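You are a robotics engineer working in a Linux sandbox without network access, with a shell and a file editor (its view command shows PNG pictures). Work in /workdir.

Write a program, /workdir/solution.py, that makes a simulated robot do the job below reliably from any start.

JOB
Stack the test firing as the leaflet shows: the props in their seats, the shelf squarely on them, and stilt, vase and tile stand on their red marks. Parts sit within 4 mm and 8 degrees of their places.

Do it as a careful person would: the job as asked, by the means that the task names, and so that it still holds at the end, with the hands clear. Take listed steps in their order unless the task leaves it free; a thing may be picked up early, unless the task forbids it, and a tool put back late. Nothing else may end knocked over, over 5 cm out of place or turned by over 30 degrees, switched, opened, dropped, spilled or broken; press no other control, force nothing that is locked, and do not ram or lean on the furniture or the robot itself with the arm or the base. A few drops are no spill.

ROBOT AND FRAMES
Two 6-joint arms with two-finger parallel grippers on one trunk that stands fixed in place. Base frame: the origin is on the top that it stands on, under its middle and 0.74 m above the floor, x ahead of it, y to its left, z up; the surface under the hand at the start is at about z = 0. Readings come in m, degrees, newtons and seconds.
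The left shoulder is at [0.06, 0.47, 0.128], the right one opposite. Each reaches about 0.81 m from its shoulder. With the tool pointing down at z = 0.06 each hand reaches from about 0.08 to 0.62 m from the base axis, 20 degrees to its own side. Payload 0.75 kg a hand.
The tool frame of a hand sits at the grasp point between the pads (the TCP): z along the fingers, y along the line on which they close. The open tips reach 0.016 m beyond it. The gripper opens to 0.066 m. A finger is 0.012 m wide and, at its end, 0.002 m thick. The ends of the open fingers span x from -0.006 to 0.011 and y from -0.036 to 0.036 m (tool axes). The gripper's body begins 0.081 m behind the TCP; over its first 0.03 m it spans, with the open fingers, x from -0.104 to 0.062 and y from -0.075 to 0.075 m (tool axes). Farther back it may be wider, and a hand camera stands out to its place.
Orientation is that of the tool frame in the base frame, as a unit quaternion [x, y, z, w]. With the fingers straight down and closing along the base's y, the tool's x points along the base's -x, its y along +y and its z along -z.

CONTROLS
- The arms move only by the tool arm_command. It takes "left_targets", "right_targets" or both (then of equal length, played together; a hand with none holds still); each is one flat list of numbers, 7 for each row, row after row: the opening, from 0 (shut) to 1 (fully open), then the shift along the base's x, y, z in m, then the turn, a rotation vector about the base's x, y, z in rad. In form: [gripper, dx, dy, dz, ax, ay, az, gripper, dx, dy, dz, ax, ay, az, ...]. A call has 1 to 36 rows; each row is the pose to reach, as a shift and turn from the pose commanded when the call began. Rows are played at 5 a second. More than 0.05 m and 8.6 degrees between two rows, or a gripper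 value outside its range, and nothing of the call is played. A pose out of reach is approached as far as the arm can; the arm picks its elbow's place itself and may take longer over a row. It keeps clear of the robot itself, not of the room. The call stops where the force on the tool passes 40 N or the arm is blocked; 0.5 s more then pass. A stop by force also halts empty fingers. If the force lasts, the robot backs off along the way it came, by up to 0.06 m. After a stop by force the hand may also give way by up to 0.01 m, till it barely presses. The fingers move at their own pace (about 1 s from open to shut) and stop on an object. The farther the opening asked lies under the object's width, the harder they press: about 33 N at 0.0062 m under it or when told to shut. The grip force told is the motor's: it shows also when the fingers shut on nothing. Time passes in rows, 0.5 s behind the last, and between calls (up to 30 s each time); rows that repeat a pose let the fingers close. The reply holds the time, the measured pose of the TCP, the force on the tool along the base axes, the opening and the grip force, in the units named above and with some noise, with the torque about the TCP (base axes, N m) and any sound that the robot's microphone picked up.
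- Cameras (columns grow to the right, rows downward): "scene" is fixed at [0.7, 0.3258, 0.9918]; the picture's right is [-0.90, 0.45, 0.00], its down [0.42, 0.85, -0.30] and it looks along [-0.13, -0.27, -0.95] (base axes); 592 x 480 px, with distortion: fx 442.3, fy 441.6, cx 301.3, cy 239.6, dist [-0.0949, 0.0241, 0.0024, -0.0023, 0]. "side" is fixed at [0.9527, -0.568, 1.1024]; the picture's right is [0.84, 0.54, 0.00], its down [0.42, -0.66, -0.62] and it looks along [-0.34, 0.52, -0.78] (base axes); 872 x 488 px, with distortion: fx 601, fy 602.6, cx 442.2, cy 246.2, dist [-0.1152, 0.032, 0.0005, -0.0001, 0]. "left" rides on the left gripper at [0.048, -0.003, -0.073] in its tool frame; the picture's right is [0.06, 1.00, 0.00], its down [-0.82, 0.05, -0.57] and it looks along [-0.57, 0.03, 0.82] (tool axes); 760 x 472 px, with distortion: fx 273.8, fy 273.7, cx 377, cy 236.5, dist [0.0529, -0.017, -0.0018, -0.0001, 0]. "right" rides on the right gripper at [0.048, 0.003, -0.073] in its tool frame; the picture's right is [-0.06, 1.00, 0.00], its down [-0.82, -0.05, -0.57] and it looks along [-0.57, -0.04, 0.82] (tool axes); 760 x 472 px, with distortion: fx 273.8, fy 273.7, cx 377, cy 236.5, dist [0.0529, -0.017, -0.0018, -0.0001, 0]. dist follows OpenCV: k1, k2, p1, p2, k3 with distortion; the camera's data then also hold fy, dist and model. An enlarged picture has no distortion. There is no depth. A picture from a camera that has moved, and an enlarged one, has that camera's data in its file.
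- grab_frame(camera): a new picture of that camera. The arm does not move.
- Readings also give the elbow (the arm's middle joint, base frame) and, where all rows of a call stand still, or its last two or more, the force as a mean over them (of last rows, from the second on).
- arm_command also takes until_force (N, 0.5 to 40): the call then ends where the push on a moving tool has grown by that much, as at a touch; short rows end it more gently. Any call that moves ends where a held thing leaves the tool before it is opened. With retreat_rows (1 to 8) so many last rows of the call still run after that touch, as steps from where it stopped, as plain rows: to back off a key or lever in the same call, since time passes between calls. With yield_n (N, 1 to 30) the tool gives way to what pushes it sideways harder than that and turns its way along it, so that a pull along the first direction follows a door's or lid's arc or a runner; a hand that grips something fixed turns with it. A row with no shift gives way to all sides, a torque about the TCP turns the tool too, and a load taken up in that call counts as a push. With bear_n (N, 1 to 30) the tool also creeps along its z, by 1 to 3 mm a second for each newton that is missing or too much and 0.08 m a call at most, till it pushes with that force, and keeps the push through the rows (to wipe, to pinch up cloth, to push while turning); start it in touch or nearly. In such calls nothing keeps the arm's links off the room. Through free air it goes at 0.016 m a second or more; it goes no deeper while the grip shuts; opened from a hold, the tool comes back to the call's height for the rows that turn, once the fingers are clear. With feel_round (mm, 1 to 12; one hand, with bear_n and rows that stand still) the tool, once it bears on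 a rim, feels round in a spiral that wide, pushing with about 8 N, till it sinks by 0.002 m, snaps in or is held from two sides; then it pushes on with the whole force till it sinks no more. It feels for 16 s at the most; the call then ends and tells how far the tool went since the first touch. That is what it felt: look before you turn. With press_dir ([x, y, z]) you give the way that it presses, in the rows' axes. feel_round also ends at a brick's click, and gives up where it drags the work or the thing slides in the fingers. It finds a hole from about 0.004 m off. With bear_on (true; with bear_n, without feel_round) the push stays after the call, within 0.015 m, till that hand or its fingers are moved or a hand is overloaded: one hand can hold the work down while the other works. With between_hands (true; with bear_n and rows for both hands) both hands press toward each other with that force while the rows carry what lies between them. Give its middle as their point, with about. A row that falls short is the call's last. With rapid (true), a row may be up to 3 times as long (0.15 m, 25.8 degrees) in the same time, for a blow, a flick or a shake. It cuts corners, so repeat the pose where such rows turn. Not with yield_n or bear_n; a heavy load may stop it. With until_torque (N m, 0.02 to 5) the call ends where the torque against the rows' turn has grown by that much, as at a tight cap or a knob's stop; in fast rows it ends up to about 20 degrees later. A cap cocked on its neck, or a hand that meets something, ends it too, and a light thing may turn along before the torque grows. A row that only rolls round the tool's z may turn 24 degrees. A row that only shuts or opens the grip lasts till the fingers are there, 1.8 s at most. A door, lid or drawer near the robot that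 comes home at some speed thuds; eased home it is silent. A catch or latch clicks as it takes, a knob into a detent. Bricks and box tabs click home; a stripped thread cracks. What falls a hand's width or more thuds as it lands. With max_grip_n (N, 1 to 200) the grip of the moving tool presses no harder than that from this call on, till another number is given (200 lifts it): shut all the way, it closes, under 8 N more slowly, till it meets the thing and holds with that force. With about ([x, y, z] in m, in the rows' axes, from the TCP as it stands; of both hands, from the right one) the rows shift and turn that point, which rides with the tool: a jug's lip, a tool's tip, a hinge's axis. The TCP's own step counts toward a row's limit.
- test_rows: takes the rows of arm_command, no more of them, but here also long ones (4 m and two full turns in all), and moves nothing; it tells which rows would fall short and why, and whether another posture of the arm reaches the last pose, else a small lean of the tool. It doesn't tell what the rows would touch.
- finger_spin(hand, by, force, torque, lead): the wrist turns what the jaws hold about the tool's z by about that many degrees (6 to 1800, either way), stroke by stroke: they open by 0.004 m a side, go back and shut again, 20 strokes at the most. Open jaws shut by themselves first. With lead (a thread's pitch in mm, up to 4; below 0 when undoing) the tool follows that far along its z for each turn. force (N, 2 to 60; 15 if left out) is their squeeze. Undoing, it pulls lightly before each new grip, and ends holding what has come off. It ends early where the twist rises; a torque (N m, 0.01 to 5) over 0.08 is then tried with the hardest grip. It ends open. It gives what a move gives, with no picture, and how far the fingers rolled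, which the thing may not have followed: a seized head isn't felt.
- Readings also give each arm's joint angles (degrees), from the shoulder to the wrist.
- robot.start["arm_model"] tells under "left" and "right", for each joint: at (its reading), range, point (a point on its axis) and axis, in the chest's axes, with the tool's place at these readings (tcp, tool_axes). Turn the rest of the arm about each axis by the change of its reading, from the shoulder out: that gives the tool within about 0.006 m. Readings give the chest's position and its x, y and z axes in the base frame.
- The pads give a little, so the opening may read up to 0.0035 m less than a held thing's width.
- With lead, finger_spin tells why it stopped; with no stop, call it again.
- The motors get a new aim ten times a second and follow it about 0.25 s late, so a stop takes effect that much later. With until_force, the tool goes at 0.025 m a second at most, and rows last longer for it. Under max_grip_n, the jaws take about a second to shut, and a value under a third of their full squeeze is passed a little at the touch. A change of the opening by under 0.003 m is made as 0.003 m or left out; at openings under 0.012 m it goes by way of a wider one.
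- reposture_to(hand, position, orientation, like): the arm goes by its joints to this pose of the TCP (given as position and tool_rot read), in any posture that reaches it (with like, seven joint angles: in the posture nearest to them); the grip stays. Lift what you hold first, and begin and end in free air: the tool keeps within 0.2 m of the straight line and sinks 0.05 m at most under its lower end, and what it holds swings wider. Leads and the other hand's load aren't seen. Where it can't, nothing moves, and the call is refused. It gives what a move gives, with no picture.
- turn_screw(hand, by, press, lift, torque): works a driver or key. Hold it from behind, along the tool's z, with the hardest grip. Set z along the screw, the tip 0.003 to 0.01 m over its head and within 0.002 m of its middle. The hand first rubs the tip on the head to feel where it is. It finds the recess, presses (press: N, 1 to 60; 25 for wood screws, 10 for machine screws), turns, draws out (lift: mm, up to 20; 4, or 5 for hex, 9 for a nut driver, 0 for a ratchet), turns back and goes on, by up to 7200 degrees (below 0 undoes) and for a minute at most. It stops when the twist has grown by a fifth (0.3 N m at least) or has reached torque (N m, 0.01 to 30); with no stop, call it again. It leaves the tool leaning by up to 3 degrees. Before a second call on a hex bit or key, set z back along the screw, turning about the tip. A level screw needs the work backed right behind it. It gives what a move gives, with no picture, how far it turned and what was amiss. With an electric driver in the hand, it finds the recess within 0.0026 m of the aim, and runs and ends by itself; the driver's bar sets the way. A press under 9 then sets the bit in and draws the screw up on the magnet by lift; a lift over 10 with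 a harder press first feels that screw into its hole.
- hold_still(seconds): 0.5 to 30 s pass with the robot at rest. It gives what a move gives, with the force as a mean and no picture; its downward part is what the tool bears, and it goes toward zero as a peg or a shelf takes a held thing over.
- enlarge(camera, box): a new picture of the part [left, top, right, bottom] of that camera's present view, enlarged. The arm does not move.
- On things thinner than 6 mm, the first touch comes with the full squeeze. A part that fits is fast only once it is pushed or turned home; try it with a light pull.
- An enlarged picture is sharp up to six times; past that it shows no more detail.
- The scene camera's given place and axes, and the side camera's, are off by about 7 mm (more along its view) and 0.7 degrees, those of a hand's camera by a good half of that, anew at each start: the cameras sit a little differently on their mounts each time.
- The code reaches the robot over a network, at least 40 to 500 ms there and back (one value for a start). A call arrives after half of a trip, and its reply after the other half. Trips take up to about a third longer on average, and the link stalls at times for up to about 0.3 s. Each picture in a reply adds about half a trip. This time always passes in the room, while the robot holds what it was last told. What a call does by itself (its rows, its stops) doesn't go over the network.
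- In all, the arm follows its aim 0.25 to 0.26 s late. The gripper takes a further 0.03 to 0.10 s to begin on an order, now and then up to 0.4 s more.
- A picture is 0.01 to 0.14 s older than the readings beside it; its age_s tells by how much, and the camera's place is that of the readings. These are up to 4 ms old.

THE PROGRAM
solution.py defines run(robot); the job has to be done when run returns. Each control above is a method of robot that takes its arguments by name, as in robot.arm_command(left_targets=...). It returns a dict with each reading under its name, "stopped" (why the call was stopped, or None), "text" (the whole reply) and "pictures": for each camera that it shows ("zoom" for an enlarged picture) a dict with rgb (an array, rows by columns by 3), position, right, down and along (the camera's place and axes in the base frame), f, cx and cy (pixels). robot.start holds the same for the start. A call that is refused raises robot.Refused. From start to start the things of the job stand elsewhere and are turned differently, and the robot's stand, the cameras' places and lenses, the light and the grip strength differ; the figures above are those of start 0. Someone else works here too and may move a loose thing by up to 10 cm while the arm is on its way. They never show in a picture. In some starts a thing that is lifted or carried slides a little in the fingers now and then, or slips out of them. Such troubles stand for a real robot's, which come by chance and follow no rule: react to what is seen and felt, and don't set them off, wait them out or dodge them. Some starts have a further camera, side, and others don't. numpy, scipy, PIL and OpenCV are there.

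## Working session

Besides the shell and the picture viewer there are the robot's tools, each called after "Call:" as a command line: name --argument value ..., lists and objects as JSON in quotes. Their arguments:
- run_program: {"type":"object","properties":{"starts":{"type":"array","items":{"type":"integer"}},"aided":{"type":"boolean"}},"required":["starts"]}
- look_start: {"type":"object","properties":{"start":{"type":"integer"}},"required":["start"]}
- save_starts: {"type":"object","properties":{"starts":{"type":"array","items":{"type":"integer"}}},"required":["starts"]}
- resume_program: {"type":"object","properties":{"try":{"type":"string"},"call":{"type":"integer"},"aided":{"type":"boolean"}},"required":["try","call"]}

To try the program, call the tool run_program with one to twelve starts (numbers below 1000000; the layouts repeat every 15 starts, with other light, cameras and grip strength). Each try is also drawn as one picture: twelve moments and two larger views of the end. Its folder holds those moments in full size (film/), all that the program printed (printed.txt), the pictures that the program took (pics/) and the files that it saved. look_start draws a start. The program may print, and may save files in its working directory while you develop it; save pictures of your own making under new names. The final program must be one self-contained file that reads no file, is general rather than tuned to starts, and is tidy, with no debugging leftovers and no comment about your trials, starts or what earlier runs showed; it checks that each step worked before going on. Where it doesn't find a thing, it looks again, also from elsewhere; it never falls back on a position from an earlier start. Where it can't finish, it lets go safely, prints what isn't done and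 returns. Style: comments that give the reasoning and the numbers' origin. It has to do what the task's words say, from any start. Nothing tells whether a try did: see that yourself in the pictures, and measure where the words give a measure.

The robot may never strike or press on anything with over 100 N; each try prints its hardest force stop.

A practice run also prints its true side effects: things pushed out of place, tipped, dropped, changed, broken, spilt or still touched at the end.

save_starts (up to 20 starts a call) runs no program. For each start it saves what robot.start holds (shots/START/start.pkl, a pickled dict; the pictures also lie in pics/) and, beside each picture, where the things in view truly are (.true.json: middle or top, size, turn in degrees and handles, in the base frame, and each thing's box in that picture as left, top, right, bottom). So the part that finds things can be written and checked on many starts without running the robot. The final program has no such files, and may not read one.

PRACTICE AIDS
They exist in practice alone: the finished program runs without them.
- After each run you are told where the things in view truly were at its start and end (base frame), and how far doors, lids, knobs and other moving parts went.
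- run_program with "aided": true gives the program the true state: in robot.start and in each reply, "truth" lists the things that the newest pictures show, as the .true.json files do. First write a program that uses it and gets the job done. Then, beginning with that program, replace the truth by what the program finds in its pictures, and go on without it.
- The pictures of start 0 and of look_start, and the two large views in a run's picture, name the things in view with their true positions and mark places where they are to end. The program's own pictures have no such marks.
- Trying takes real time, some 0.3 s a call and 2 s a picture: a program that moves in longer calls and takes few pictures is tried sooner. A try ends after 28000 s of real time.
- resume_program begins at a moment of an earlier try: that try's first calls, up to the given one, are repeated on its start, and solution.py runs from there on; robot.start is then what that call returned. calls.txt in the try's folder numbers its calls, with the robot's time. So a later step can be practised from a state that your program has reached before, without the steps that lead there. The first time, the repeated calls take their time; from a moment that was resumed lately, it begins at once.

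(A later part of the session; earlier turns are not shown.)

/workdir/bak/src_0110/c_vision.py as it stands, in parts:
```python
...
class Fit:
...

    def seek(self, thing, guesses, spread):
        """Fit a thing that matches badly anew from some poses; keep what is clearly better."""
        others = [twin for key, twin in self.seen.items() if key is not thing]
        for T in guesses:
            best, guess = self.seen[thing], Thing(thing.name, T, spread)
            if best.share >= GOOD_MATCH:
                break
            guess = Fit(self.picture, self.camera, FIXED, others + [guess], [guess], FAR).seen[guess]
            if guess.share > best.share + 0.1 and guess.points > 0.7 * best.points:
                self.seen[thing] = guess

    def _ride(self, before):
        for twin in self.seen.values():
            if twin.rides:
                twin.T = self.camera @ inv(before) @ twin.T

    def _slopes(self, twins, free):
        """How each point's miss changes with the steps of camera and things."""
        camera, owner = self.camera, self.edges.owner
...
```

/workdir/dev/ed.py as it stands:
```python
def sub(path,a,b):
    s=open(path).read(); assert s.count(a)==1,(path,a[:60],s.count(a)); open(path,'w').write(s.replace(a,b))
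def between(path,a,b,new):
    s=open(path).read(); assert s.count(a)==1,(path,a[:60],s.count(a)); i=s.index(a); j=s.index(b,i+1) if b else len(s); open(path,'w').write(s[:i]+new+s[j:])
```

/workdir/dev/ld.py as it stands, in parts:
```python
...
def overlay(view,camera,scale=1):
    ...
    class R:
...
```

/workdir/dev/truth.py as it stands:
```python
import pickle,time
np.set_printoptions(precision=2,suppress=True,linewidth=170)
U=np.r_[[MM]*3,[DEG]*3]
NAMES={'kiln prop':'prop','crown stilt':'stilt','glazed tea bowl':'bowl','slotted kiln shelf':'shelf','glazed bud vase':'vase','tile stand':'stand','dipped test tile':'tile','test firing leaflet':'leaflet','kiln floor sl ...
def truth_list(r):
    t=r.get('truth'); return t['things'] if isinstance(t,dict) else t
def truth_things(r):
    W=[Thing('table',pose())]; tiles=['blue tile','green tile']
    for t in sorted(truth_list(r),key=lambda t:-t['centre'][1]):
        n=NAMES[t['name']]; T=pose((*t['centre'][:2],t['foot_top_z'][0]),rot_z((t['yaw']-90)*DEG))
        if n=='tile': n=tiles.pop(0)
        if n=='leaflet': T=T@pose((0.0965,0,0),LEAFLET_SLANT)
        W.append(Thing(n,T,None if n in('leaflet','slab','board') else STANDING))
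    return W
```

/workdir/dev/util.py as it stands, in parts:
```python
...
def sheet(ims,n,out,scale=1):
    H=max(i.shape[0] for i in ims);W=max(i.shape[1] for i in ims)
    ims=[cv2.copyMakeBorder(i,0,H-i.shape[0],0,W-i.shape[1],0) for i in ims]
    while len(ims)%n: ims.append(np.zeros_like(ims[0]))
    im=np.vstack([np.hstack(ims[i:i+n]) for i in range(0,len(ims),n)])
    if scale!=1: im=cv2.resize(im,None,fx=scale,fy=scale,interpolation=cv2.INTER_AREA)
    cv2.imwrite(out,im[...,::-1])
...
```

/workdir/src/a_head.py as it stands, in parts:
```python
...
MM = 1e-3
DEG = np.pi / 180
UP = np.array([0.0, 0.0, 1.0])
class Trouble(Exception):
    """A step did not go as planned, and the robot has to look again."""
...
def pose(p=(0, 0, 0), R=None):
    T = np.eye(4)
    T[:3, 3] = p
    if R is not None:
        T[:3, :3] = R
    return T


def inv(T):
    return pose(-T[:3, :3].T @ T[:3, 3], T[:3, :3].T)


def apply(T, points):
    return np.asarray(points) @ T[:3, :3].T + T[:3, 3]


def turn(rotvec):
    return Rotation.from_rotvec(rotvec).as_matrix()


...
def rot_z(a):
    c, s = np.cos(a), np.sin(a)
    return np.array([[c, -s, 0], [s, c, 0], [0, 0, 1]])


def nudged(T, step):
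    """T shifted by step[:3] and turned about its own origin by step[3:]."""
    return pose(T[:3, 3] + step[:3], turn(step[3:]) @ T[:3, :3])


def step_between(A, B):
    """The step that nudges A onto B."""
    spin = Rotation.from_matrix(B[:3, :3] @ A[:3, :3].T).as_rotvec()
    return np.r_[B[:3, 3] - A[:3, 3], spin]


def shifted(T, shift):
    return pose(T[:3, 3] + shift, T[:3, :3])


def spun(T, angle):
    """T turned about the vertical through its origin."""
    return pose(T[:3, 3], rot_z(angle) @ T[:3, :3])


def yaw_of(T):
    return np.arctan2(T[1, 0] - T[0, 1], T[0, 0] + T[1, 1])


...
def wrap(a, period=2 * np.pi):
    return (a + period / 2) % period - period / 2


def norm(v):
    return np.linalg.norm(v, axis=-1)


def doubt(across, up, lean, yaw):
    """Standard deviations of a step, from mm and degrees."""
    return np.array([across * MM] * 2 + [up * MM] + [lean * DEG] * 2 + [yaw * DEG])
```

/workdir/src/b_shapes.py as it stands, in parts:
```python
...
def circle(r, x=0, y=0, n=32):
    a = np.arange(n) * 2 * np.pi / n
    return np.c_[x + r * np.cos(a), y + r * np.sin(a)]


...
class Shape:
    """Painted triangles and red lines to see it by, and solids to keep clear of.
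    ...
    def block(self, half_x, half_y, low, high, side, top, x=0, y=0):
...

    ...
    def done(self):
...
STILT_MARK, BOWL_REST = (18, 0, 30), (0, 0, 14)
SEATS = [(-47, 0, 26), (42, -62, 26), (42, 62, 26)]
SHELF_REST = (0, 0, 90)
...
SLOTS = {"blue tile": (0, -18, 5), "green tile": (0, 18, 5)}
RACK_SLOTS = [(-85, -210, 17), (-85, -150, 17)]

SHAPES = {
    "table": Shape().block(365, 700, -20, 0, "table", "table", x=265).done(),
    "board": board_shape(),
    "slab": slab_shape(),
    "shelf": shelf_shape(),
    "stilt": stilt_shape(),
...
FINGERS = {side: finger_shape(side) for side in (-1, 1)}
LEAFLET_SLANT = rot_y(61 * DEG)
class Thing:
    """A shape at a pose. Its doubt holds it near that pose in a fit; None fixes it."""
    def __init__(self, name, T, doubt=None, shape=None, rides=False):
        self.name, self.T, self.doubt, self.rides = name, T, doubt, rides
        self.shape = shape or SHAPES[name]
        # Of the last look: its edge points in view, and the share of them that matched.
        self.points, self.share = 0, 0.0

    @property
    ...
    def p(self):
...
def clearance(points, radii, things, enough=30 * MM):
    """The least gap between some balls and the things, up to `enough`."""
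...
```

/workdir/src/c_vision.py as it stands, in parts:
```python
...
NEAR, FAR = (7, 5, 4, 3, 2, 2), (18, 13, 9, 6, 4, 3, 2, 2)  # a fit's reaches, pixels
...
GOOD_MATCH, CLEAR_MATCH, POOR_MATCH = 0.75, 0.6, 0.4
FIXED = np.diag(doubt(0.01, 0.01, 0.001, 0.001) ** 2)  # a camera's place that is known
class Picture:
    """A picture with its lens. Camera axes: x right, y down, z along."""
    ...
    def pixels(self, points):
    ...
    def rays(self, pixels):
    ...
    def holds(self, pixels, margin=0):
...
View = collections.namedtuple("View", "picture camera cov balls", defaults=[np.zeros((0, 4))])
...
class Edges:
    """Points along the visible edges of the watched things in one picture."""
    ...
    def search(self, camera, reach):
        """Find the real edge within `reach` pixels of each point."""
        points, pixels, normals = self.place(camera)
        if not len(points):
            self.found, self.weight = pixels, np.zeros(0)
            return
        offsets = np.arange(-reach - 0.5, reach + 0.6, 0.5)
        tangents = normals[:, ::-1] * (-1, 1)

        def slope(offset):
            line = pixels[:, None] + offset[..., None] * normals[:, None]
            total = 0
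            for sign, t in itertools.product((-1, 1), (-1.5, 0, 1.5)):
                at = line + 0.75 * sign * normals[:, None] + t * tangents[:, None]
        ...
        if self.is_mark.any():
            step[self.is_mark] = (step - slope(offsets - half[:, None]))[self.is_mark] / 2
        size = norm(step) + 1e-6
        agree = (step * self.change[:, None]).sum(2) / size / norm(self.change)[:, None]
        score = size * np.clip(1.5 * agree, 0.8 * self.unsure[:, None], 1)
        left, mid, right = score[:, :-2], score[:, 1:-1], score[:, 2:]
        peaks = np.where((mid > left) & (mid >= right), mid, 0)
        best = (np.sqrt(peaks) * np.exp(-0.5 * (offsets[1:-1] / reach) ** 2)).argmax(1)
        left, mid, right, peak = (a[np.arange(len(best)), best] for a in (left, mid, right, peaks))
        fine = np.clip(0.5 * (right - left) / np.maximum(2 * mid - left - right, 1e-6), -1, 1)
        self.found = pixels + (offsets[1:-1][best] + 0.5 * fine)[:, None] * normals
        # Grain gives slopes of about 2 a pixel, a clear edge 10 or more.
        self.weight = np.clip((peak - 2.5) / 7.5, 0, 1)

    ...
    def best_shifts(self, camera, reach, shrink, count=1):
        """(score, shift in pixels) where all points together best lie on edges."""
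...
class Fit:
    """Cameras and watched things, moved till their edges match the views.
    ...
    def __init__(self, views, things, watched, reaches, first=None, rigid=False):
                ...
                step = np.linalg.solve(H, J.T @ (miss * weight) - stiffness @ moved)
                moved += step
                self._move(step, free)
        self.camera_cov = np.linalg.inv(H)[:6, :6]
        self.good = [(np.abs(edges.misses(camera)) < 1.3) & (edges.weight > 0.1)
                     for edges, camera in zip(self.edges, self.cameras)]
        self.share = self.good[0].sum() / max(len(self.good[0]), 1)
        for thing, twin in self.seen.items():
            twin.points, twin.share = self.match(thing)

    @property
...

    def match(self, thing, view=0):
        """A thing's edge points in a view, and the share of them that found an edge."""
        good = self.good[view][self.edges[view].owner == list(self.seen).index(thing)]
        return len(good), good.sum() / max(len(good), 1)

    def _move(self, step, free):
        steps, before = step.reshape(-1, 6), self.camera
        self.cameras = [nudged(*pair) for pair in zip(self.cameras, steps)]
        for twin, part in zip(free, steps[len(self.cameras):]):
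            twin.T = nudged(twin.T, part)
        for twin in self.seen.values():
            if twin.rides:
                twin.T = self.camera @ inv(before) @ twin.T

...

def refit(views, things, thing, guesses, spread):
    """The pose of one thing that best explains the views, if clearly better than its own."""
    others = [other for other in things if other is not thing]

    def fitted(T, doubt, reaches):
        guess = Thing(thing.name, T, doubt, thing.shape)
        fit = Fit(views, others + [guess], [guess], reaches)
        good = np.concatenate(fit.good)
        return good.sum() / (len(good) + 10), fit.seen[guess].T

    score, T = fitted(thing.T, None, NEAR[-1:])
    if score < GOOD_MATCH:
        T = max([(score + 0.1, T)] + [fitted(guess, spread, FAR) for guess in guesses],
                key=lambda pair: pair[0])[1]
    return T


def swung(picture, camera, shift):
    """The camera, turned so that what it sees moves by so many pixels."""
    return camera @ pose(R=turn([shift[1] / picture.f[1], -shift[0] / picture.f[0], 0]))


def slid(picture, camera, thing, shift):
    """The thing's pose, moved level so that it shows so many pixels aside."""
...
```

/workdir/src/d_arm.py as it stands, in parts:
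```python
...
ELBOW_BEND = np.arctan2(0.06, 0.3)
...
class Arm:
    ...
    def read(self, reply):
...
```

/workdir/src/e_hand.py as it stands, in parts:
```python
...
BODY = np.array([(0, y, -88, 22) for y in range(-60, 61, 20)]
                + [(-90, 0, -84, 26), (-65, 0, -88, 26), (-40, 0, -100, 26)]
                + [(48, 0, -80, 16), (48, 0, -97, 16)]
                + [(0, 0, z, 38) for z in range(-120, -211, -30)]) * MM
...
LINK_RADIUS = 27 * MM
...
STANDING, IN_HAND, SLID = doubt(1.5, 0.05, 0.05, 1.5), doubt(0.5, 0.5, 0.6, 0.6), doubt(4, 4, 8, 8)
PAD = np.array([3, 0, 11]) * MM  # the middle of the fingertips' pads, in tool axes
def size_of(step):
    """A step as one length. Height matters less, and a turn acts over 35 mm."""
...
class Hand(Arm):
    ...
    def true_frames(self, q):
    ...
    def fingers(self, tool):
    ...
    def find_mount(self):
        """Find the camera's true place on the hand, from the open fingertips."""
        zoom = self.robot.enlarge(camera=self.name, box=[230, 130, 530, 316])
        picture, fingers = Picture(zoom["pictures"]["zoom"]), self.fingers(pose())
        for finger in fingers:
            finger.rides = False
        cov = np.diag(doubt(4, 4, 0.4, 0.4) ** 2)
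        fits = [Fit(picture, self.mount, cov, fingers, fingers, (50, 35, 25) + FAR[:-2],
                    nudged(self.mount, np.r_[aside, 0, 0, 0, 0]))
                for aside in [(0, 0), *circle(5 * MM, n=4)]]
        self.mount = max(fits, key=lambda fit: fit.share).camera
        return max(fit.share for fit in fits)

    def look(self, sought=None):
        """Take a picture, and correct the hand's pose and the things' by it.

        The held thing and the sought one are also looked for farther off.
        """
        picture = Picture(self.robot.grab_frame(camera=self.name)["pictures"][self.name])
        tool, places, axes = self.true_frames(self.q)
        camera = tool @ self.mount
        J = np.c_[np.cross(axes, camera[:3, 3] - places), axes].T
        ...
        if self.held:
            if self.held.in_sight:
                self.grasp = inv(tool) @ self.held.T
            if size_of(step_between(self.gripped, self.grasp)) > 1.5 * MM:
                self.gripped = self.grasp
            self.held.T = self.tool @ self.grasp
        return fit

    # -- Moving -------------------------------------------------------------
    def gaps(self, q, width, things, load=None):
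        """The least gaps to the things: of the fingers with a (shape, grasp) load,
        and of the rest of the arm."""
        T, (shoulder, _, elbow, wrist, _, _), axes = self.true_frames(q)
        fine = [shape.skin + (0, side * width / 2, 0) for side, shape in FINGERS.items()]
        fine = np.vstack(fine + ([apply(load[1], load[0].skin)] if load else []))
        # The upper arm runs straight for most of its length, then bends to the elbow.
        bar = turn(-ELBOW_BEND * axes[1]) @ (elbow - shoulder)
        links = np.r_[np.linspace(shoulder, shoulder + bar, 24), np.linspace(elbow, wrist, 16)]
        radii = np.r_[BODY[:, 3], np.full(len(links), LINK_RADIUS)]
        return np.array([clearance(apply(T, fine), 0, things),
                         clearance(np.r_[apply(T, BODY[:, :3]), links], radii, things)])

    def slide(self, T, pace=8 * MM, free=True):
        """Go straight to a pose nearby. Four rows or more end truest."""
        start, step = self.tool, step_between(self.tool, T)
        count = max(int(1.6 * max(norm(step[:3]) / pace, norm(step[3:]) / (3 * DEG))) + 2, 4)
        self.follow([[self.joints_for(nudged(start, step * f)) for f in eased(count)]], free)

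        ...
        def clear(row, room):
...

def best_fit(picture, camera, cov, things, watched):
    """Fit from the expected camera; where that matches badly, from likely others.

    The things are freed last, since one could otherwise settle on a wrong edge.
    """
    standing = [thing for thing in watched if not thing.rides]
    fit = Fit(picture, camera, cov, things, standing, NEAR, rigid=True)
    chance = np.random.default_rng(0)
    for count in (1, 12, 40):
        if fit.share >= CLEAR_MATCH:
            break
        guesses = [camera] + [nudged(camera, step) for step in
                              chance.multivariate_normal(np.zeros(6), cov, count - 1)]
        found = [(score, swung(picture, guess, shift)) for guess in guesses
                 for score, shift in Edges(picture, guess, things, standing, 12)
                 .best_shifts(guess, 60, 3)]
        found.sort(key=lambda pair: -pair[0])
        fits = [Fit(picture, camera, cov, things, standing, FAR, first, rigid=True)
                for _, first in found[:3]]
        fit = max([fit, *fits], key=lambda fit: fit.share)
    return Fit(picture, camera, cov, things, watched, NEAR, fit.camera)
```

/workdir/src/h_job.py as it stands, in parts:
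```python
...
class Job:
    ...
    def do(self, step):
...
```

View /workdir/v/a.png

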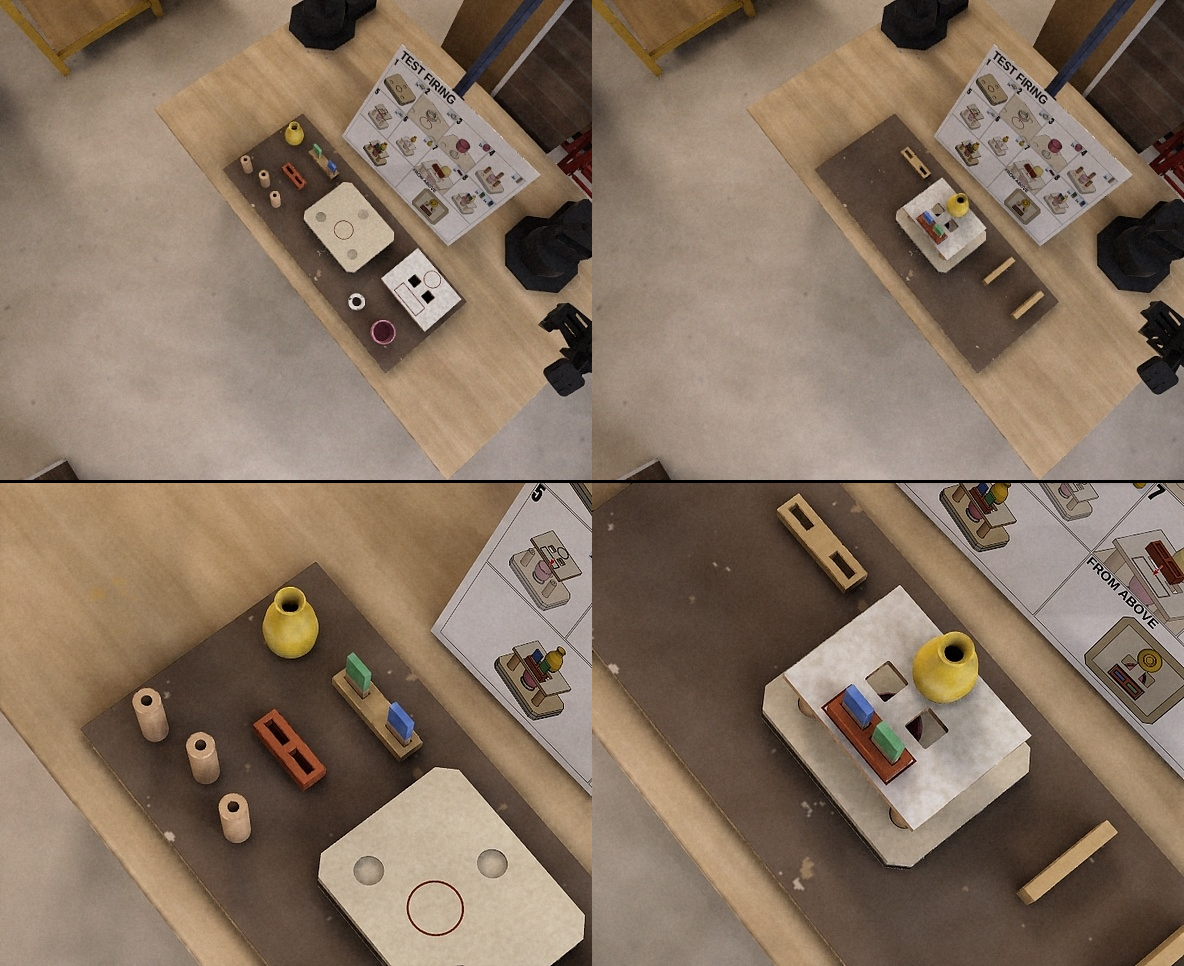

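```bash
cd /workdir; cat > /tmp/e.py <<'E'
exec(open('/workdir/dev/ed.py').read())
V='/workdir/src/c_vision.py'; H='/workdir/src/e_hand.py'; A='/workdir/src/d_arm.py'; S='/workdir/src/b_shapes.py'
sub(V,"""            self.found, self.weight = pixels, np.zeros(0)
            return""","""            self.found, self.weight, self.agree = pixels, np.zeros(0), np.zeros(0)
            return""")
sub(V,"""        left, mid, right, peak = (a[np.arange(len(best)), best] for a in (left, mid, right, peaks))
""","""        left, mid, right, peak, agree = (a[np.arange(len(best)), best]
                                         for a in (left, mid, right, peaks, agree[:, 1:]))
        self.agree = np.where(self.unsure, np.maximum(agree, 0.7), agree)
""")
sub(V,"""            twin.points, twin.share = self.match(thing)
""","""            twin.points, twin.share, twin.likeness = self.match(thing)
""")
between(V,"    def match(self, thing, view=0):","    def _move(",'''    def match(self, thing, view=0):
        """A thing's edge points in a view, the share of them that found an edge,
        and that share weighed by how well the colours there agree."""
        own = self.edges[view].owner == list(self.seen).index(thing)
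        good, count = self.good[view][own], max(own.sum(), 1)
        return own.sum(), good.sum() / count, self.edges[view].agree[own][good].sum() / count

''')
between(V,"def refit(","def swung(",'''def refit(views, things, thing, guesses, spread):
    """The thing as it is, or a copy at a pose that explains the views clearly better."""
    others = [other for other in things if other is not thing]

    def fitted(T, doubt, reaches):
        guess = Thing(thing.name, T, doubt, thing.shape)
        fit = Fit(views, others + [guess], [guess], reaches)
        good = np.concatenate(fit.good)
        return good.sum() / (len(good) + 10), fit.seen[guess]

    score = fitted(thing.T, None, NEAR[-1:])[0]
    if score >= GOOD_MATCH:
        return thing
    options = [(score + 0.1, thing)] + [fitted(guess, spread, FAR) for guess in guesses]
    return max(options, key=lambda option: option[0])[1]


''')
sub(S,"""        # Of the last look: its edge points in view, and the share of them that matched.
        self.points, self.share = 0, 0.0
""","""        # Of the last look: its edge points in view, and how well they matched.
        self.points, self.share, self.likeness = 0, 0.0, 0.0
""")
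sub(H,"""        cov = np.diag(doubt(4, 4, 0.4, 0.4) ** 2)
        fits = [Fit(picture, self.mount, cov, fingers, fingers, (50, 35, 25) + FAR[:-2],
""","""        view = View(picture, self.mount, np.diag(doubt(4, 4, 0.4, 0.4) ** 2))
        fits = [Fit([view], fingers, fingers, (50, 35, 25) + FAR[:-2],
""")
between(H,"    def look(self, sought=None):","    # -- Moving",'''    def look(self, sought=None, from_above=False):
        """Take a picture, and correct the hand's pose and the things' by it.

        The held thing and the sought one are also looked for farther off. The
        hand's camera tells distances poorly, which a view from above makes up for.
        """
        picture = Picture(self.robot.grab_frame(camera=self.name)["pictures"][self.name])
        tool, places, axes = self.true_frames(self.q)
        camera = tool @ self.mount
        J = np.c_[np.cross(axes, camera[:3, 3] - places), axes].T
        J = np.c_[J, J, np.eye(6, 3)]
        view = View(picture, camera, J @ self.error_cov @ J.T)
        # Starting from the pose as gripped keeps a faint bias from adding up.
        if self.held:
            self.held.T = tool @ self.gripped
        things, watched = self.bench.things + self.fingers(tool), self.bench.watched
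        fit = Fit([view], things, watched, NEAR, best_camera(view, things, watched))
        if fit.share < POOR_MATCH:
            raise Trouble(f"the {self.name} camera does not show what was expected")
        if from_above:
            above = self.bench.close_view(self.held.middle)._replace(balls=self.balls(self.q))
            both = Fit([view, above], things, watched, FAR[1:], fit.camera)
            points, share, _ = both.match(self.held, 1)
            if points >= 20 and share >= CLEAR_MATCH and both.share > fit.share - 0.1:
                fit = both
        gain = self.error_cov @ J.T @ np.linalg.inv(view.cov)
        self.error += gain @ step_between(camera, fit.camera)
        self.error_cov -= gain @ (view.cov - fit.camera_cov) @ gain.T
        tool = fit.camera @ inv(self.mount)
        if sought:
            aside = [np.r_[way, 0, 0, 0, 0] for way in [(0, 0), *circle(5 * MM, n=4)]]
            fit.seek(sought, [nudged(sought.T, step) for step in aside], 3 * sought.doubt)
        if self.held:
            pad, T = apply(tool, PAD), tool @ self.gripped
            fit.seek(self.held, [pose(pad - drop * UP, turn(swing * tool[:3, 1])) @ shifted(T, -pad)
                                 for drop in (0, 6 * MM) for swing in (0, -10 * DEG, 10 * DEG)], SLID)
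        for thing in watched:
            twin = fit.seen[thing]
            thing.points, thing.share = twin.points, twin.share
            if thing.in_sight and not self.bench.covered(thing):
                thing.T = twin.T
        if self.held:
            if self.held.in_sight:
                self.grasp = inv(tool) @ self.held.T
            if size_of(step_between(self.gripped, self.grasp)) > 1.5 * MM:
                self.gripped = self.grasp
            self.held.T = self.tool @ self.grasp
        return fit

''')
between(H,"    def gaps(self, q,","    def slide(",'''    def balls(self, q):
        """Balls (x, y, z, radius) that cover the arm, but for its fingers."""
        T, (shoulder, _, elbow, wrist, _, _), axes = self.true_frames(q)
        # The upper arm runs straight for most of its length, then bends to the elbow.
        bar = turn(-ELBOW_BEND * axes[1]) @ (elbow - shoulder)
        links = np.r_[np.linspace(shoulder, shoulder + bar, 24), np.linspace(elbow, wrist, 16)]
        return np.c_[np.r_[apply(T, BODY[:, :3]), links],
                     np.r_[BODY[:, 3], np.full(len(links), LINK_RADIUS)]]

    def gaps(self, q, width, things, load=None):
        """The least gaps to the things: of the fingers with a (shape, grasp) load,
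        and of the rest of the arm."""
        fine = [shape.skin + (0, side * width / 2, 0) for side, shape in FINGERS.items()]
        fine = np.vstack(fine + ([apply(load[1], load[0].skin)] if load else []))
        balls = self.balls(q)
        return np.array([clearance(apply(self.true_frames(q)[0], fine), 0, things),
                         clearance(balls[:, :3], balls[:, 3], things)])

''')
between(H,"def best_fit(",None,'''def best_camera(view, things, watched):
    """Fit from the expected camera; where that matches badly, from likely others.

    The things stay put, since one could otherwise settle on a wrong edge.
    """
    standing = [thing for thing in watched if not thing.rides]
    fit = Fit([view], things, standing, NEAR, rigid=True)
    chance = np.random.default_rng(0)
    for count in (1, 12, 40):
        if fit.share >= CLEAR_MATCH:
            break
        guesses = [view.camera] + [nudged(view.camera, step) for step in
                                   chance.multivariate_normal(np.zeros(6), view.cov, count - 1)]
        found = [(score, swung(view.picture, guess, shift)) for guess in guesses
                 for score, shift in Edges(view, guess, things, standing, 12)
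                 .best_shifts(guess, 60, 3)]
        found.sort(key=lambda pair: -pair[0])
        fits = [Fit([view], things, standing, FAR, first, rigid=True) for _, first in found[:3]]
        fit = max([fit, *fits], key=lambda fit: fit.share)
    return fit.camera


''')
# seek as a method again
s=open(V).read()
i=s.index("def refit("); j=s.index("def swung(")
s=s[:i]+s[j:]
open(V,'w').write(s)
sub(V,"    def _move(self, step, free):",'''    def seek(self, thing, guesses, spread):
        """Take another pose for one thing, if that explains the views clearly better."""
        others = [twin for other, twin in self.seen.items() if other is not thing]
        views = [view._replace(camera=camera, cov=FIXED)
                 for view, camera in zip(self.views, self.cameras)]

        def fitted(T, doubt, reaches):
            guess = Thing(thing.name, T, doubt, thing.shape)
            fit = Fit(views, others + [guess], [guess], reaches)
            good = np.concatenate(fit.good)
            return good.sum() / (len(good) + 10), fit.seen[guess]

        score = fitted(self.seen[thing].T, None, NEAR[-1:])[0]
        if score < GOOD_MATCH:
            options = [(score + 0.1, self.seen[thing])] + [fitted(T, spread, FAR) for T in guesses]
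            self.seen[thing] = max(options, key=lambda option: option[0])[1]

    def _move(self, step, free):''')
E
python /tmp/e.py
cat > src/g_scene.py <<'E'
# ---------------------------------------------------------------------------
# The bench: where everything stands, found in the scene camera's pictures.
# ---------------------------------------------------------------------------
# Tall things come first, since they may hide a bit of the low ones.
LOOSE = ["leaflet", "vase", "prop", "prop", "prop", "shelf", "bowl",
         "green tile", "blue tile", "stand", "stilt"]
# The height of each top that a part may stand on, and the slab's place on the board.
TOPS = {"board": 12, "slab": 30, "shelf": 10, "table": 0}
SLAB_PLACE = (-20, 0, 12)
SCENE_DOUBT = doubt(7, 10, 0.7, 0.7)  # of the camera's given place, as the task tells
FOUND, ROUGHLY_FOUND = doubt(8, 0.05, 0.05, 12), doubt(30, 0.05, 0.05, 8)
# Enlarged views are this wide: one for finding parts, one for setting them.
WIDE_VIEW, CLOSE_VIEW = 0.42, 0.22
LIKE = 0.55


def at(bearer, place):
    return bearer.T @ pose(np.array(place) * MM)


def cells(floor, size):
    """Poses on a top, in a grid of about that size."""
    lines = [np.linspace(low, high, 2 * int(np.ceil((high - low) / size)) + 1)[1::2]
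             for low, high in zip(floor.shape.low[:2], floor.shape.high[:2])]
    return [floor.T @ pose((x, y, TOPS[floor.name] * MM)) for x, y in itertools.product(*lines)]


def candidates(shape, poses, background, view_of, size, blur):
    """Poses near the given ones at which a shape's outline shows, the likeliest first."""
    found = []
    for T in poses:
        guess = Thing("guess", T, shape=shape)
        view = view_of(guess.middle)
        if view:
            scale = view.picture.f[0] / norm(guess.middle - view.camera[:3, 3])
            shrink = int(np.clip(blur * scale, 1, 4))
            edges = Edges(view, view.camera, background + [guess], [guess], 3 * shrink)
            found += [(score, slid(view.picture, view.camera, guess, shift)) for score, shift
                      in edges.best_shifts(view.camera, 0.72 * size * scale, shrink, 2)]
    distinct = []
    for _, T in sorted(found, key=lambda pair: -pair[0])[:60]:
        if all(norm(T[:3, 3] - other[:3, 3]) > 6 * MM for other in distinct):
            distinct.append(T)
    return distinct


class Bench:
    def __init__(self, robot):
        self.robot, self.things = robot, [Thing("table", pose())]
        self.camera = self.whole = None
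        self.zooms, self.last_seen = [], {}

    @property
    def watched(self):
        return [thing for thing in self.things if thing.name != "table"]

    @property
    def missing(self):
        counts = collections.Counter(LOOSE) - collections.Counter(t.name for t in self.things)
        return list(counts.elements())

    def named(self, name):
        return [thing for thing in self.things if thing.name == name]

    def besides(self, thing):
        return [other for other in self.things if other is not thing]

    def covered(self, thing):
        """Whether another standing thing is right over it."""
        above = thing.middle + np.outer(np.arange(5, 80, 5) * MM, UP)
        others = [other for other in self.besides(thing) if not other.rides]
        return thing.name in LOOSE and not thing.rides and clearance(above, 0, others, 0) < 0

    # -- Views --------------------------------------------------------------
    def whole_view(self, point=None):
        view = View(self.whole, self.camera, FIXED)
        return view if point is None or shows(view, point) else None

    def box_round(self, point, width):
        point, size = apply(inv(self.camera), point), self.whole.size
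        box = np.minimum(size / size[0] * width * self.whole.f[0] / point[2], size).astype(int)
        corner = np.clip(self.whole.pixels(point) - box / 2, 0, size - box).astype(int)
        return np.r_[corner, corner + box]

    def enlarged(self, box, cov):
        reply = self.robot.enlarge(camera="scene", box=box.tolist())
        return View(Picture(reply["pictures"]["zoom"]), self.camera, cov)

    def wide_view(self, point):
        """An enlarged view with the point well inside; one of this survey, if it will do."""
        if not self.whole_view(point):
            return None
        box = self.box_round(point, WIDE_VIEW)
        for other, view in self.zooms:
            if (np.abs(other - box)[:2] < 0.3 * (box[2:] - box[:2])).all():
                return view
        self.zooms.append((box, self.enlarged(box, FIXED)))
        return self.zooms[-1][1]

    def close_view(self, point):
        return self.enlarged(self.box_round(point, CLOSE_VIEW),
                             np.diag(doubt(0.5, 0.01, 0.001, 0.001) ** 2))

    # -- Finding ------------------------------------------------------------
    def survey(self):
        """Check each thing at its place, and search for those that are not there."""
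        self.whole = Picture(self.robot.grab_frame(camera="scene")["pictures"]["scene"])
        self.zooms = []
        if not self.named("slab"):
            self.find_kiln()
        for thing in self.watched:
            if thing.name in LOOSE and not self.covered(thing):
                self.things.remove(thing)
                if not self.admit(thing.name, [thing.T], self.wide_view):
                    self.last_seen[thing.name] = thing.p
        for name in self.missing:
            self.search(name, self.wide_view)

    def find_kiln(self):
        """Find the slab by its outline, and the board under it. Their known sizes
        then tell the camera's true height and slant."""
        self.camera, table = self.whole.told, self.things[0]
        view = self.whole_view()._replace(cov=np.diag(SCENE_DOUBT ** 2))
        dark = Thing("board", pose(), shape=Shape().block(999, 999, 0, 12, "board", "board").done())
        poses = [spun(shifted(T, SLAB_PLACE[2] * MM * UP), yaw * DEG)
                 for T in cells(table, 0.25) for yaw in range(0, 180, 10)]
        fits = []
        for T, yaw in itertools.product(
                candidates(SHAPES["slab"], poses, [dark], self.whole_view, 0.25, 8 * MM)[:3], (0, np.pi)):
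            slab = Thing("slab", spun(T, yaw), FOUND)
            slab = Fit([self.whole_view()], [dark, slab], [slab], FAR[2:]).seen[slab]
            board = Thing("board", at(slab, -np.array(SLAB_PLACE)), FOUND)
            fit = Fit([view], [table, board, slab], [board, slab], FAR[2:])
            fits.append((fit.seen[board].likeness + fit.seen[slab].likeness, fit))
        score, fit = max(fits, key=lambda pair: pair[0], default=(0, None))
        if score < 2 * LIKE:
            raise Trouble("the board with the slab is not in sight")
        self.camera, self.things = fit.camera, list(fit.seen.values())
        _, board, slab = self.things
        views = [self.wide_view(at(board, (0, y, 12))[:3, 3]) for y in (0, -200, 200)]
        fit = Fit([view for view in views if view], self.things, [board, slab], NEAR)
        self.things = [table] + [Thing(thing.name, fit.seen[thing].T) for thing in (board, slab)]

    def admit(self, name, poses, view_of):
        """Add the thing at the pose that suits the pictures best, if one does."""
        best = None
        for T in poses:
            guess = Thing(name, T, ROUGHLY_FOUND if name == "leaflet" else FOUND)
            view = (self.whole_view if name == "leaflet" else view_of)(guess.middle)
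            if view:
                twin = Fit([view], self.things + [guess], [guess], FAR[1:]).seen[guess]
                apart = clearance(apply(twin.T, twin.shape.skin), 0, self.named_loose(), 0) > -3 * MM
                if twin.points >= 20 and apart and twin.likeness > (best.likeness if best else LIKE):
                    best = twin
        if best:
            self.things.append(Thing(name, best.T, None if name == "leaflet" else STANDING))
        return bool(best)

    def named_loose(self):
        return [thing for thing in self.things if thing.name in LOOSE]

    def sites(self, name):
        """Where a part may sit on or in something, rather than stand on a top."""
        places = {"prop": [("slab", seat) for seat in SEATS],
                  "bowl": [("stilt", BOWL_REST)],
                  "shelf": [("board", SHELF_STORE), ("slab", SHELF_REST)]}.get(name, [])
        if name in SLOTS:
            places = [("board", slot) for slot in RACK_SLOTS] + [("stand", s) for s in SLOTS.values()]
        return [at(thing, place) for bearer, place in places for thing in self.named(bearer)]

    def search(self, name, view_of):
        shape = SHAPES[name]
        if name == "leaflet":
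            poses = [spun(T, yaw * DEG) @ pose(R=LEAFLET_SLANT) for T in cells(self.things[0], 0.12)
                     for yaw in range(-60, 61, 6) if clearance(T[None, :3, 3], 0, self.named("board")) > 0]
            return self.admit(name, candidates(shape, poses, self.things[:1], self.whole_view, 0.12, 10 * MM)[:5], view_of)
        yaws = (0, np.pi) if name == "shelf" else (0,)
        if self.admit(name, [spun(T, yaw) for T in self.sites(name) for yaw in yaws], view_of):
            return True
        for floor, yaws in itertools.product([t for top in TOPS for t in self.named(top)],
                                             ([0], np.arange(15 * DEG, shape.period - 1e-6, 15 * DEG))):
            poses = [spun(T, yaw) for T in cells(floor, 0.1) for yaw in yaws]
            if self.admit(name, candidates(shape, poses, [floor], view_of, 0.1, 1.5 * MM)[:6], view_of):
                return True
        return False


def shows(view, point):
    point = apply(inv(view.camera), point)
    return point[2] > 0 and view.picture.holds(view.picture.pixels(point), 4)


E
sed -i 's/^RACK_SLOTS = \[(-85, -210, 17), (-85, -150, 17)\]/RACK_SLOTS, SHELF_STORE = [(-85, -210, 17), (-85, -150, 17)], (-55, 235, 42)/' src/b_shapes.py
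cat > dev/emu.py <<'E'
# a robot that replays one recorded survey: enlarge is emulated from the recorded zooms
def dec(p): return {**p,'rgb':cv2.imdecode(p['rgb'],1)[...,::-1].copy()}
class Emu:
    start=_start
    def __init__(s,rec): s.set(rec); s.n=0
    def set(s,rec):
        s.pic=dec(rec['pic']) if rec['pic']['rgb'].ndim<3 else rec['pic']; s.zooms=[dec(z) for z in rec['zooms']]
    def grab_frame(s,camera): return {'pictures':{camera:s.pic}}
    def enlarge(s,camera,box):
        s.n+=1; P=Picture(s.pic); l,t,r,b=box; assert 0<=l<r<=592 and 0<=t<b<=480,box
        c=P.rays(np.array([[l,(t+b)/2],[r,(t+b)/2],[(l+r)/2,t],[(l+r)/2,b]],float))
        f=592/(c[1,0]-c[0,0]); cx=-c[0,0]*f; cy=-c[2,1]*f; H=int((c[3,1]-c[2,1])*f)
        u,v=np.meshgrid(np.arange(592),np.arange(H)); R=np.dstack([(u-cx)/f,(v-cy)/f,np.ones_like(u)])
        im=cv2.remap(s.pic['rgb'],P.pixels(R).astype(np.float32),None,cv2.INTER_CUBIC,borderMode=cv2.BORDER_REPLICATE)
        for z in s.zooms:
            px=(R[...,:2]*z['f']+(z['cx'],z['cy'])).astype(np.float32); ok=((px>1)&(px<np.array(z['rgb'].shape[1::-1])-2)).all(-1)
            im[ok]=cv2.remap(z['rgb'],px,None,cv2.INTER_CUBIC)[ok]
        return {'pictures':{'zoom':dict(rgb=im,f=f,cx=cx,cy=cy,**{k:s.pic[k] for k in('position','right','down','along')})}}
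def compare(b,truth,ref):
    "errors of the loose things against the truth, in the frame of the true slab"
    M=ref@inv(b.named('slab')[0].T); out=[]
    for t in b.watched:
        if t.name in('board','slab'): continue
        T=M@t.T; ts=[x for x in truth if NAMES[x['name']]==t.name.split()[-1]]
        if not ts: continue
        if t.name=='leaflet':
            x=ts[0]; T0=pose((*x['centre'][:2],x['foot_top_z'][0]),rot_z((x['yaw']-90)*DEG))@pose((0.0965,0,0),LEAFLET_SLANT)
            out.append(f"leaf {(step_between(T0,T)/U)[[0,1,5]].round(1)}"); continue
        m=apply(T,t.shape.middle); x=min(ts,key=lambda x:norm(m-x['centre'])); d=norm(m-x['centre'])/MM
        y=wrap(yaw_of(T)-(x['yaw']-90)*DEG,t.shape.period or 1e-9)/DEG
        if d>1.5 or abs(y)>2.5: out.append(f"{t.name} {d:.1f}mm {y:.0f}deg")
    return ' | '.join(out)
E
cat > dev/t26.py <<'E'
exec(open('/workdir/dev/ld.py').read()); exec(open('/workdir/dev/emu.py').read())
ref=pose((.435,.09,.012))
_adm=Bench.admit
for run in sys.argv[1:]:
    S=pickle.load(open(f'/workdir/runs/{run}/scenes.pkl','rb')); e=Emu(S[0]); b=Bench(e); t0=time.process_time()
    try: b.survey()
    except Trouble as x: print(run,x); continue
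    print(run,'cpu %.1f zooms %d'%(time.process_time()-t0,e.n),'slab',(step_between(ref,b.named('slab')[0].T)/U).round(1),'board',(step_between(pose((.02,0,-.012)),inv(b.named('slab')[0].T)@b.named('board')[0].T)/U).round(1)[[0,1,5]],'missing',b.missing,compare(b,S[0]['truth'],ref),flush=True)
E
python dev/t26.py 030_start2 030_start3
```

```text
030_start2 cpu 12.9 zooms 10 slab [14.5  7.2 -0.  -0.  -0.  -0.5] board [0.9 0.1 0. ] missing [] 
030_start3 cpu 12.4 zooms 10 slab [-5.2 -9.1 -0.  -0.  -0.   0.2] board [ 0.3 -0.7 -0. ] missing [] 
```

```bash
cd /workdir; cat > dev/t26.py <<'E'
exec(open('/workdir/dev/ld.py').read()); exec(open('/workdir/dev/emu.py').read())
ref=pose((.435,.09,.012)); LK=[]
_F=Fit.__init__
def F(s,views,things,watched,*a,**k):
    _F(s,views,things,watched,*a,**k)
    if len(watched)==1: t=s.seen[watched[0]]; LK.append((t.name,t.likeness,t.share,t.points,t.p))
Fit.__init__=F
def margins(b):
    out=[]
    for n in dict.fromkeys(LOOSE):
        ts=b.named(n); L=[x for x in LK if x[0]==n]
        near=lambda x,t:norm(x[4]-t.p)<(0.03 if n=='leaflet' else 0.003)
        good=min([max([x[1] for x in L if near(x,t)],default=1) for t in ts],default=0); bad=max([x[1] for x in L if not any(near(x,t) for t in ts) and x[3]>=20],default=0)
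        out.append(f"{n[:3]} {good*100:.0f}/{bad*100:.0f}")
    return ' '.join(out)
for run in sys.argv[1:]:
    S=pickle.load(open(f'/workdir/runs/{run}/scenes.pkl','rb')); e=Emu(S[0]); b=Bench(e); t0=time.process_time(); LK.clear()
    try: b.survey()
    except Trouble as x: print(run,x); continue
    st=pickle.load(open(f"/workdir/shots/{int(run.split('start')[1])%15}/start.pkl",'rb'))
    lf=pickle.load(open('/workdir/dev/leaflets.pkl','rb'))
    L=[T for n,T in S[0]['things'] if n=='leaflet']; M=ref@inv(b.named('slab')[0].T)
    le=(step_between(L[0],M@b.named('leaflet')[0].T)/U)[[0,1,5]].round(0) if L and b.named('leaflet') else None
    print(run,'cpu %.0f z%d'%(time.process_time()-t0,e.n),'missing',b.missing,'leaf',le,compare(b,S[0]['truth'],ref),margins(b),flush=True)
E
python dev/t26.py 030_start{1,2,3,4,5} > /tmp/o1 & python dev/t26.py 030_start{6,7,8} 029_start14 > /tmp/o2; wait; cat /tmp/o1 /tmp/o2
```

```text
030_start1 cpu 11 z10 missing [] leaf [-2. -1. -0.] vase 1.6mm -0deg lea 59/33 vas 70/18 pro 88/86 she 85/10 bow 78/15 gre 75/60 blu 82/61 sta 73/46 sti 81/12
030_start2 cpu 13 z10 missing [] leaf [-2. -2. -0.]  lea 75/55 vas 68/18 pro 89/84 she 92/13 bow 79/16 gre 77/57 blu 80/63 sta 79/37 sti 88/23
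030_start3 cpu 11 z10 missing [] leaf [-3. -1. -0.]  lea 68/0 vas 69/14 pro 91/87 she 92/13 bow 80/18 gre 68/61 blu 84/59 sta 81/51 sti 82/0
030_start4 cpu 6 z3 missing [] leaf [1. 1. 0.]  lea 62/0 vas 81/10 pro 96/92 she 92/5 bow 85/11 gre 80/73 blu 96/0 sta 88/43 sti 86/4
030_start5 cpu 9 z10 missing [] leaf [-2. -0. -0.]  lea 71/0 vas 74/18 pro 90/87 she 91/12 bow 85/18 gre 73/63 blu 86/67 sta 77/51 sti 84/0
030_start6 cpu 10 z10 missing [] leaf [-3.  0. -0.]  lea 61/0 vas 69/16 pro 91/83 she 94/14 bow 78/16 gre 69/63 blu 84/47 sta 82/57 sti 84/0
030_start7 cpu 10 z5 missing ['leaflet'] leaf None  lea 0/46 vas 73/13 pro 87/86 she 93/11 bow 78/17 gre 79/60 blu 85/67 sta 89/57 sti 88/0
030_start8 cpu 11 z10 missing [] leaf [-4.  1.  0.] leaf [-4.1  0.5  0.1] lea 68/0 vas 67/13 pro 92/92 she 90/14 bow 80/18 gre 74/57 blu 80/59 sta 74/46 sti 91/2
029_start14 cpu 11 z11 missing [] leaf [-2. -1.  0.] leaf [-2.1 -0.5  0.4] | vase 1.7mm -0deg lea 58/0 vas 73/15 pro 83/81 she 91/13 bow 80/16 gre 70/60 blu 83/57 sta 67/30 sti 88/0
```

```bash
cd /workdir; cat > dev/t27.py <<'E'
exec(open('/workdir/dev/ld.py').read()); exec(open('/workdir/dev/emu.py').read())
ref=pose((.435,.09,.012)); ims=[]
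for run in sys.argv[1:]:
    S=pickle.load(open(f'/workdir/runs/{run}/scenes.pkl','rb')); e=Emu(S[0]); b=Bench(e)
    b.whole=Picture(e.pic); b.find_kiln()
    L=[T for n,T in S[0]['things'] if n=='leaflet'][0]; M=b.named('slab')[0].T@inv(ref)
    g=Thing('leaflet',M@L,ROUGHLY_FOUND); f=Fit([b.whole_view()],b.things+[g],[g],FAR[1:])
    print(run,f.match(g),(step_between(g.T,f.seen[g].T)/U).round(1))
    im=overlay(f.edges[0],f.camera,2); c=b.whole.pixels(apply(inv(b.camera),g.middle))*2
    u=int(np.clip(c[0]-290,0,1184-580)); v=int(np.clip(c[1]-260,0,960-520)); ims.append(im[v:v+520,u:u+580])
sheet(ims,2,'/workdir/v/a.png')
E
python dev/t27.py 030_start{7,1,4} 029_start14
```

```text
030_start7 (np.int64(109), np.float64(1.0), np.float64(0.4600598529099522)) [-2.7 -1.3  0.   0.   0.  -0.3]
030_start1 (np.int64(122), np.float64(1.0), np.float64(0.592238161142351)) [-2.  -1.3  0.  -0.  -0.  -0.4]
030_start4 (np.int64(84), np.float64(1.0), np.float64(0.6169314337419095)) [ 0.6  0.8  0.   0.  -0.   0.5]
029_start14 (np.int64(117), np.float64(1.0), np.float64(0.5748195833186741)) [-2.1 -0.5  0.  -0.  -0.   0.4]
```

View /workdir/v/a.png

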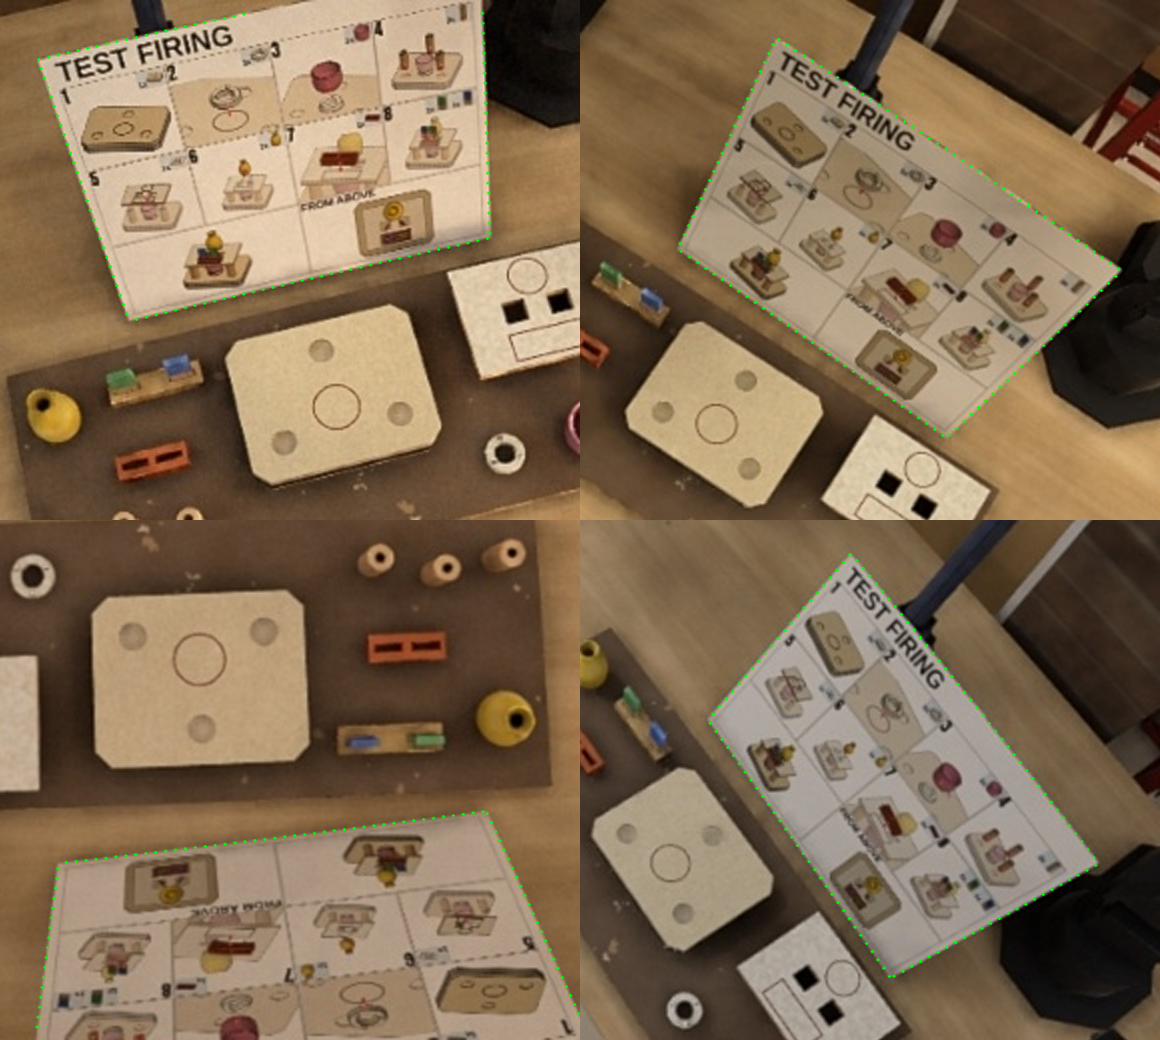

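```bash
cd /workdir; sed -i 's/LK.append((t.name,t.likeness,t.share,t.points,t.p))/LK.append((t.name,t.share,t.share,t.points,t.p))/' dev/t26.py; cat >> dev/t26.py <<'E'
    if os.environ.get('V'): print([(x[1].round(2),x[3],(x[4]/MM).round()) for x in LK if x[0]==os.environ['V']],[(t.p/MM).round() for t in b.named(os.environ['V'])])
E
sed -i 's/^LIKE = 0.55/LIKE = 0.4/' src/g_scene.py; V=prop python dev/t26.py 030_start1 > /tmp/o1;  python dev/t26.py 030_start{2,3,4,5} >> /tmp/o1 & python dev/t26.py 030_start{6,7,8} 029_start14 > /tmp/o2; wait; cat /tmp/o1 /tmp/o2 | sed 's/np.float64//g; s/np.int64//g; s/array//g'
```

```text
030_start1 cpu 10 z10 missing [] leaf [-2. -1. -0.] vase 1.6mm -0deg lea 100/52 vas 86/25 pro 96/94 she 93/11 bow 99/25 gre 96/96 blu 96/96 sta 86/52 sti 82/18
[((0.35), (54), ([387.,  94.,  38.])), ((0.3), (53), ([476.,  32.,  38.])), ((0.34), (53), ([476., 156.,  38.])), ((0.94), (54), ([ 527., -138.,   12.])), ((0.96), (53), ([ 538., -200.,   12.])), ((0.9), (52), ([539., -76.,  12.])), ((0.49), (53), ([ 533., -210.,   12.])), ((0.22), (54), ([385., -75.,  12.])), ((0.32), (53), ([466., -69.,  12.])), ((0.35), (54), ([387.,  94.,  38.])), ((0.3), (53), ([476.,  32.,  38.])), ((0.34), (53), ([476., 156.,  38.])), ((0.94), (54), ([ 527., -138.,   12.])), ((0.96), (52), ([ 538., -200.,   12.])), ((0.9), (52), ([539., -76.,  12.])), ((0.28), (25), ([ 535., -208.,   12.])), ((0.22), (54), ([385., -75.,  12.])), ((0.32), (53), ([466., -69.,  12.])), ((0.35), (54), ([387.,  94.,  38.])), ((0.3), (53), ([476.,  32.,  38.])), ((0.34), (53), ([476., 156.,  38.])), ((0.94), (54), ([ 527., -138.,   12.])), ((0.96), (51), ([ 538., -200.,   12.])), ((0.9), (52), ([539., -76.,  12.])), ((0.28), (25), ([ 535., -208.,   12.])), ((0.22), (54), ([385., -75.,  12.])),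 ((0.32), (53), ([466., -69.,  12.]))] [([ 538., -200.,   12.]), ([ 538., -200.,   12.]), ([ 538., -200.,   12.])]
030_start2 cpu 11 z10 missing [] leaf [-2. -2. -0.]  lea 100/58 vas 90/26 pro 100/98 she 100/15 bow 100/26 gre 100/96 blu 96/97 sta 95/44 sti 89/26
030_start3 cpu 11 z10 missing [] leaf [-3. -1. -0.]  lea 95/0 vas 90/26 pro 100/98 she 100/15 bow 99/28 gre 94/97 blu 97/90 sta 95/59 sti 83/0
030_start4 cpu 5 z3 missing [] leaf [1. 1. 0.]  lea 100/0 vas 94/15 pro 100/96 she 100/6 bow 98/19 gre 96/100 blu 100/0 sta 97/47 sti 88/7
030_start5 cpu 8 z10 missing [] leaf [-2. -0. -0.]  lea 96/0 vas 90/26 pro 97/95 she 100/14 bow 100/29 gre 90/97 blu 97/90 sta 84/57 sti 85/0
030_start6 cpu 11 z10 missing [] leaf [-3.  0. -0.]  lea 99/0 vas 85/24 pro 98/93 she 99/16 bow 98/26 gre 93/97 blu 97/87 sta 93/66 sti 85/0
030_start7 cpu 9 z5 missing [] leaf [-3. -1. -0.]  lea 100/0 vas 85/17 pro 95/94 she 100/12 bow 99/25 gre 100/97 blu 100/100 sta 99/64 sti 89/0
030_start8 cpu 10 z10 missing [] leaf [-4.  1.  0.] leaf [-4.1  0.5  0.1] lea 100/0 vas 83/24 pro 100/100 she 100/15 bow 100/28 gre 93/92 blu 96/96 sta 86/53 sti 92/2
029_start14 cpu 9 z11 missing [] leaf [-2. -1.  0.] leaf [-2.1 -0.5  0.4] | vase 1.7mm -0deg lea 100/0 vas 91/23 pro 95/91 she 100/14 bow 98/27 gre 93/97 blu 97/93 sta 79/40 sti 89/0
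```

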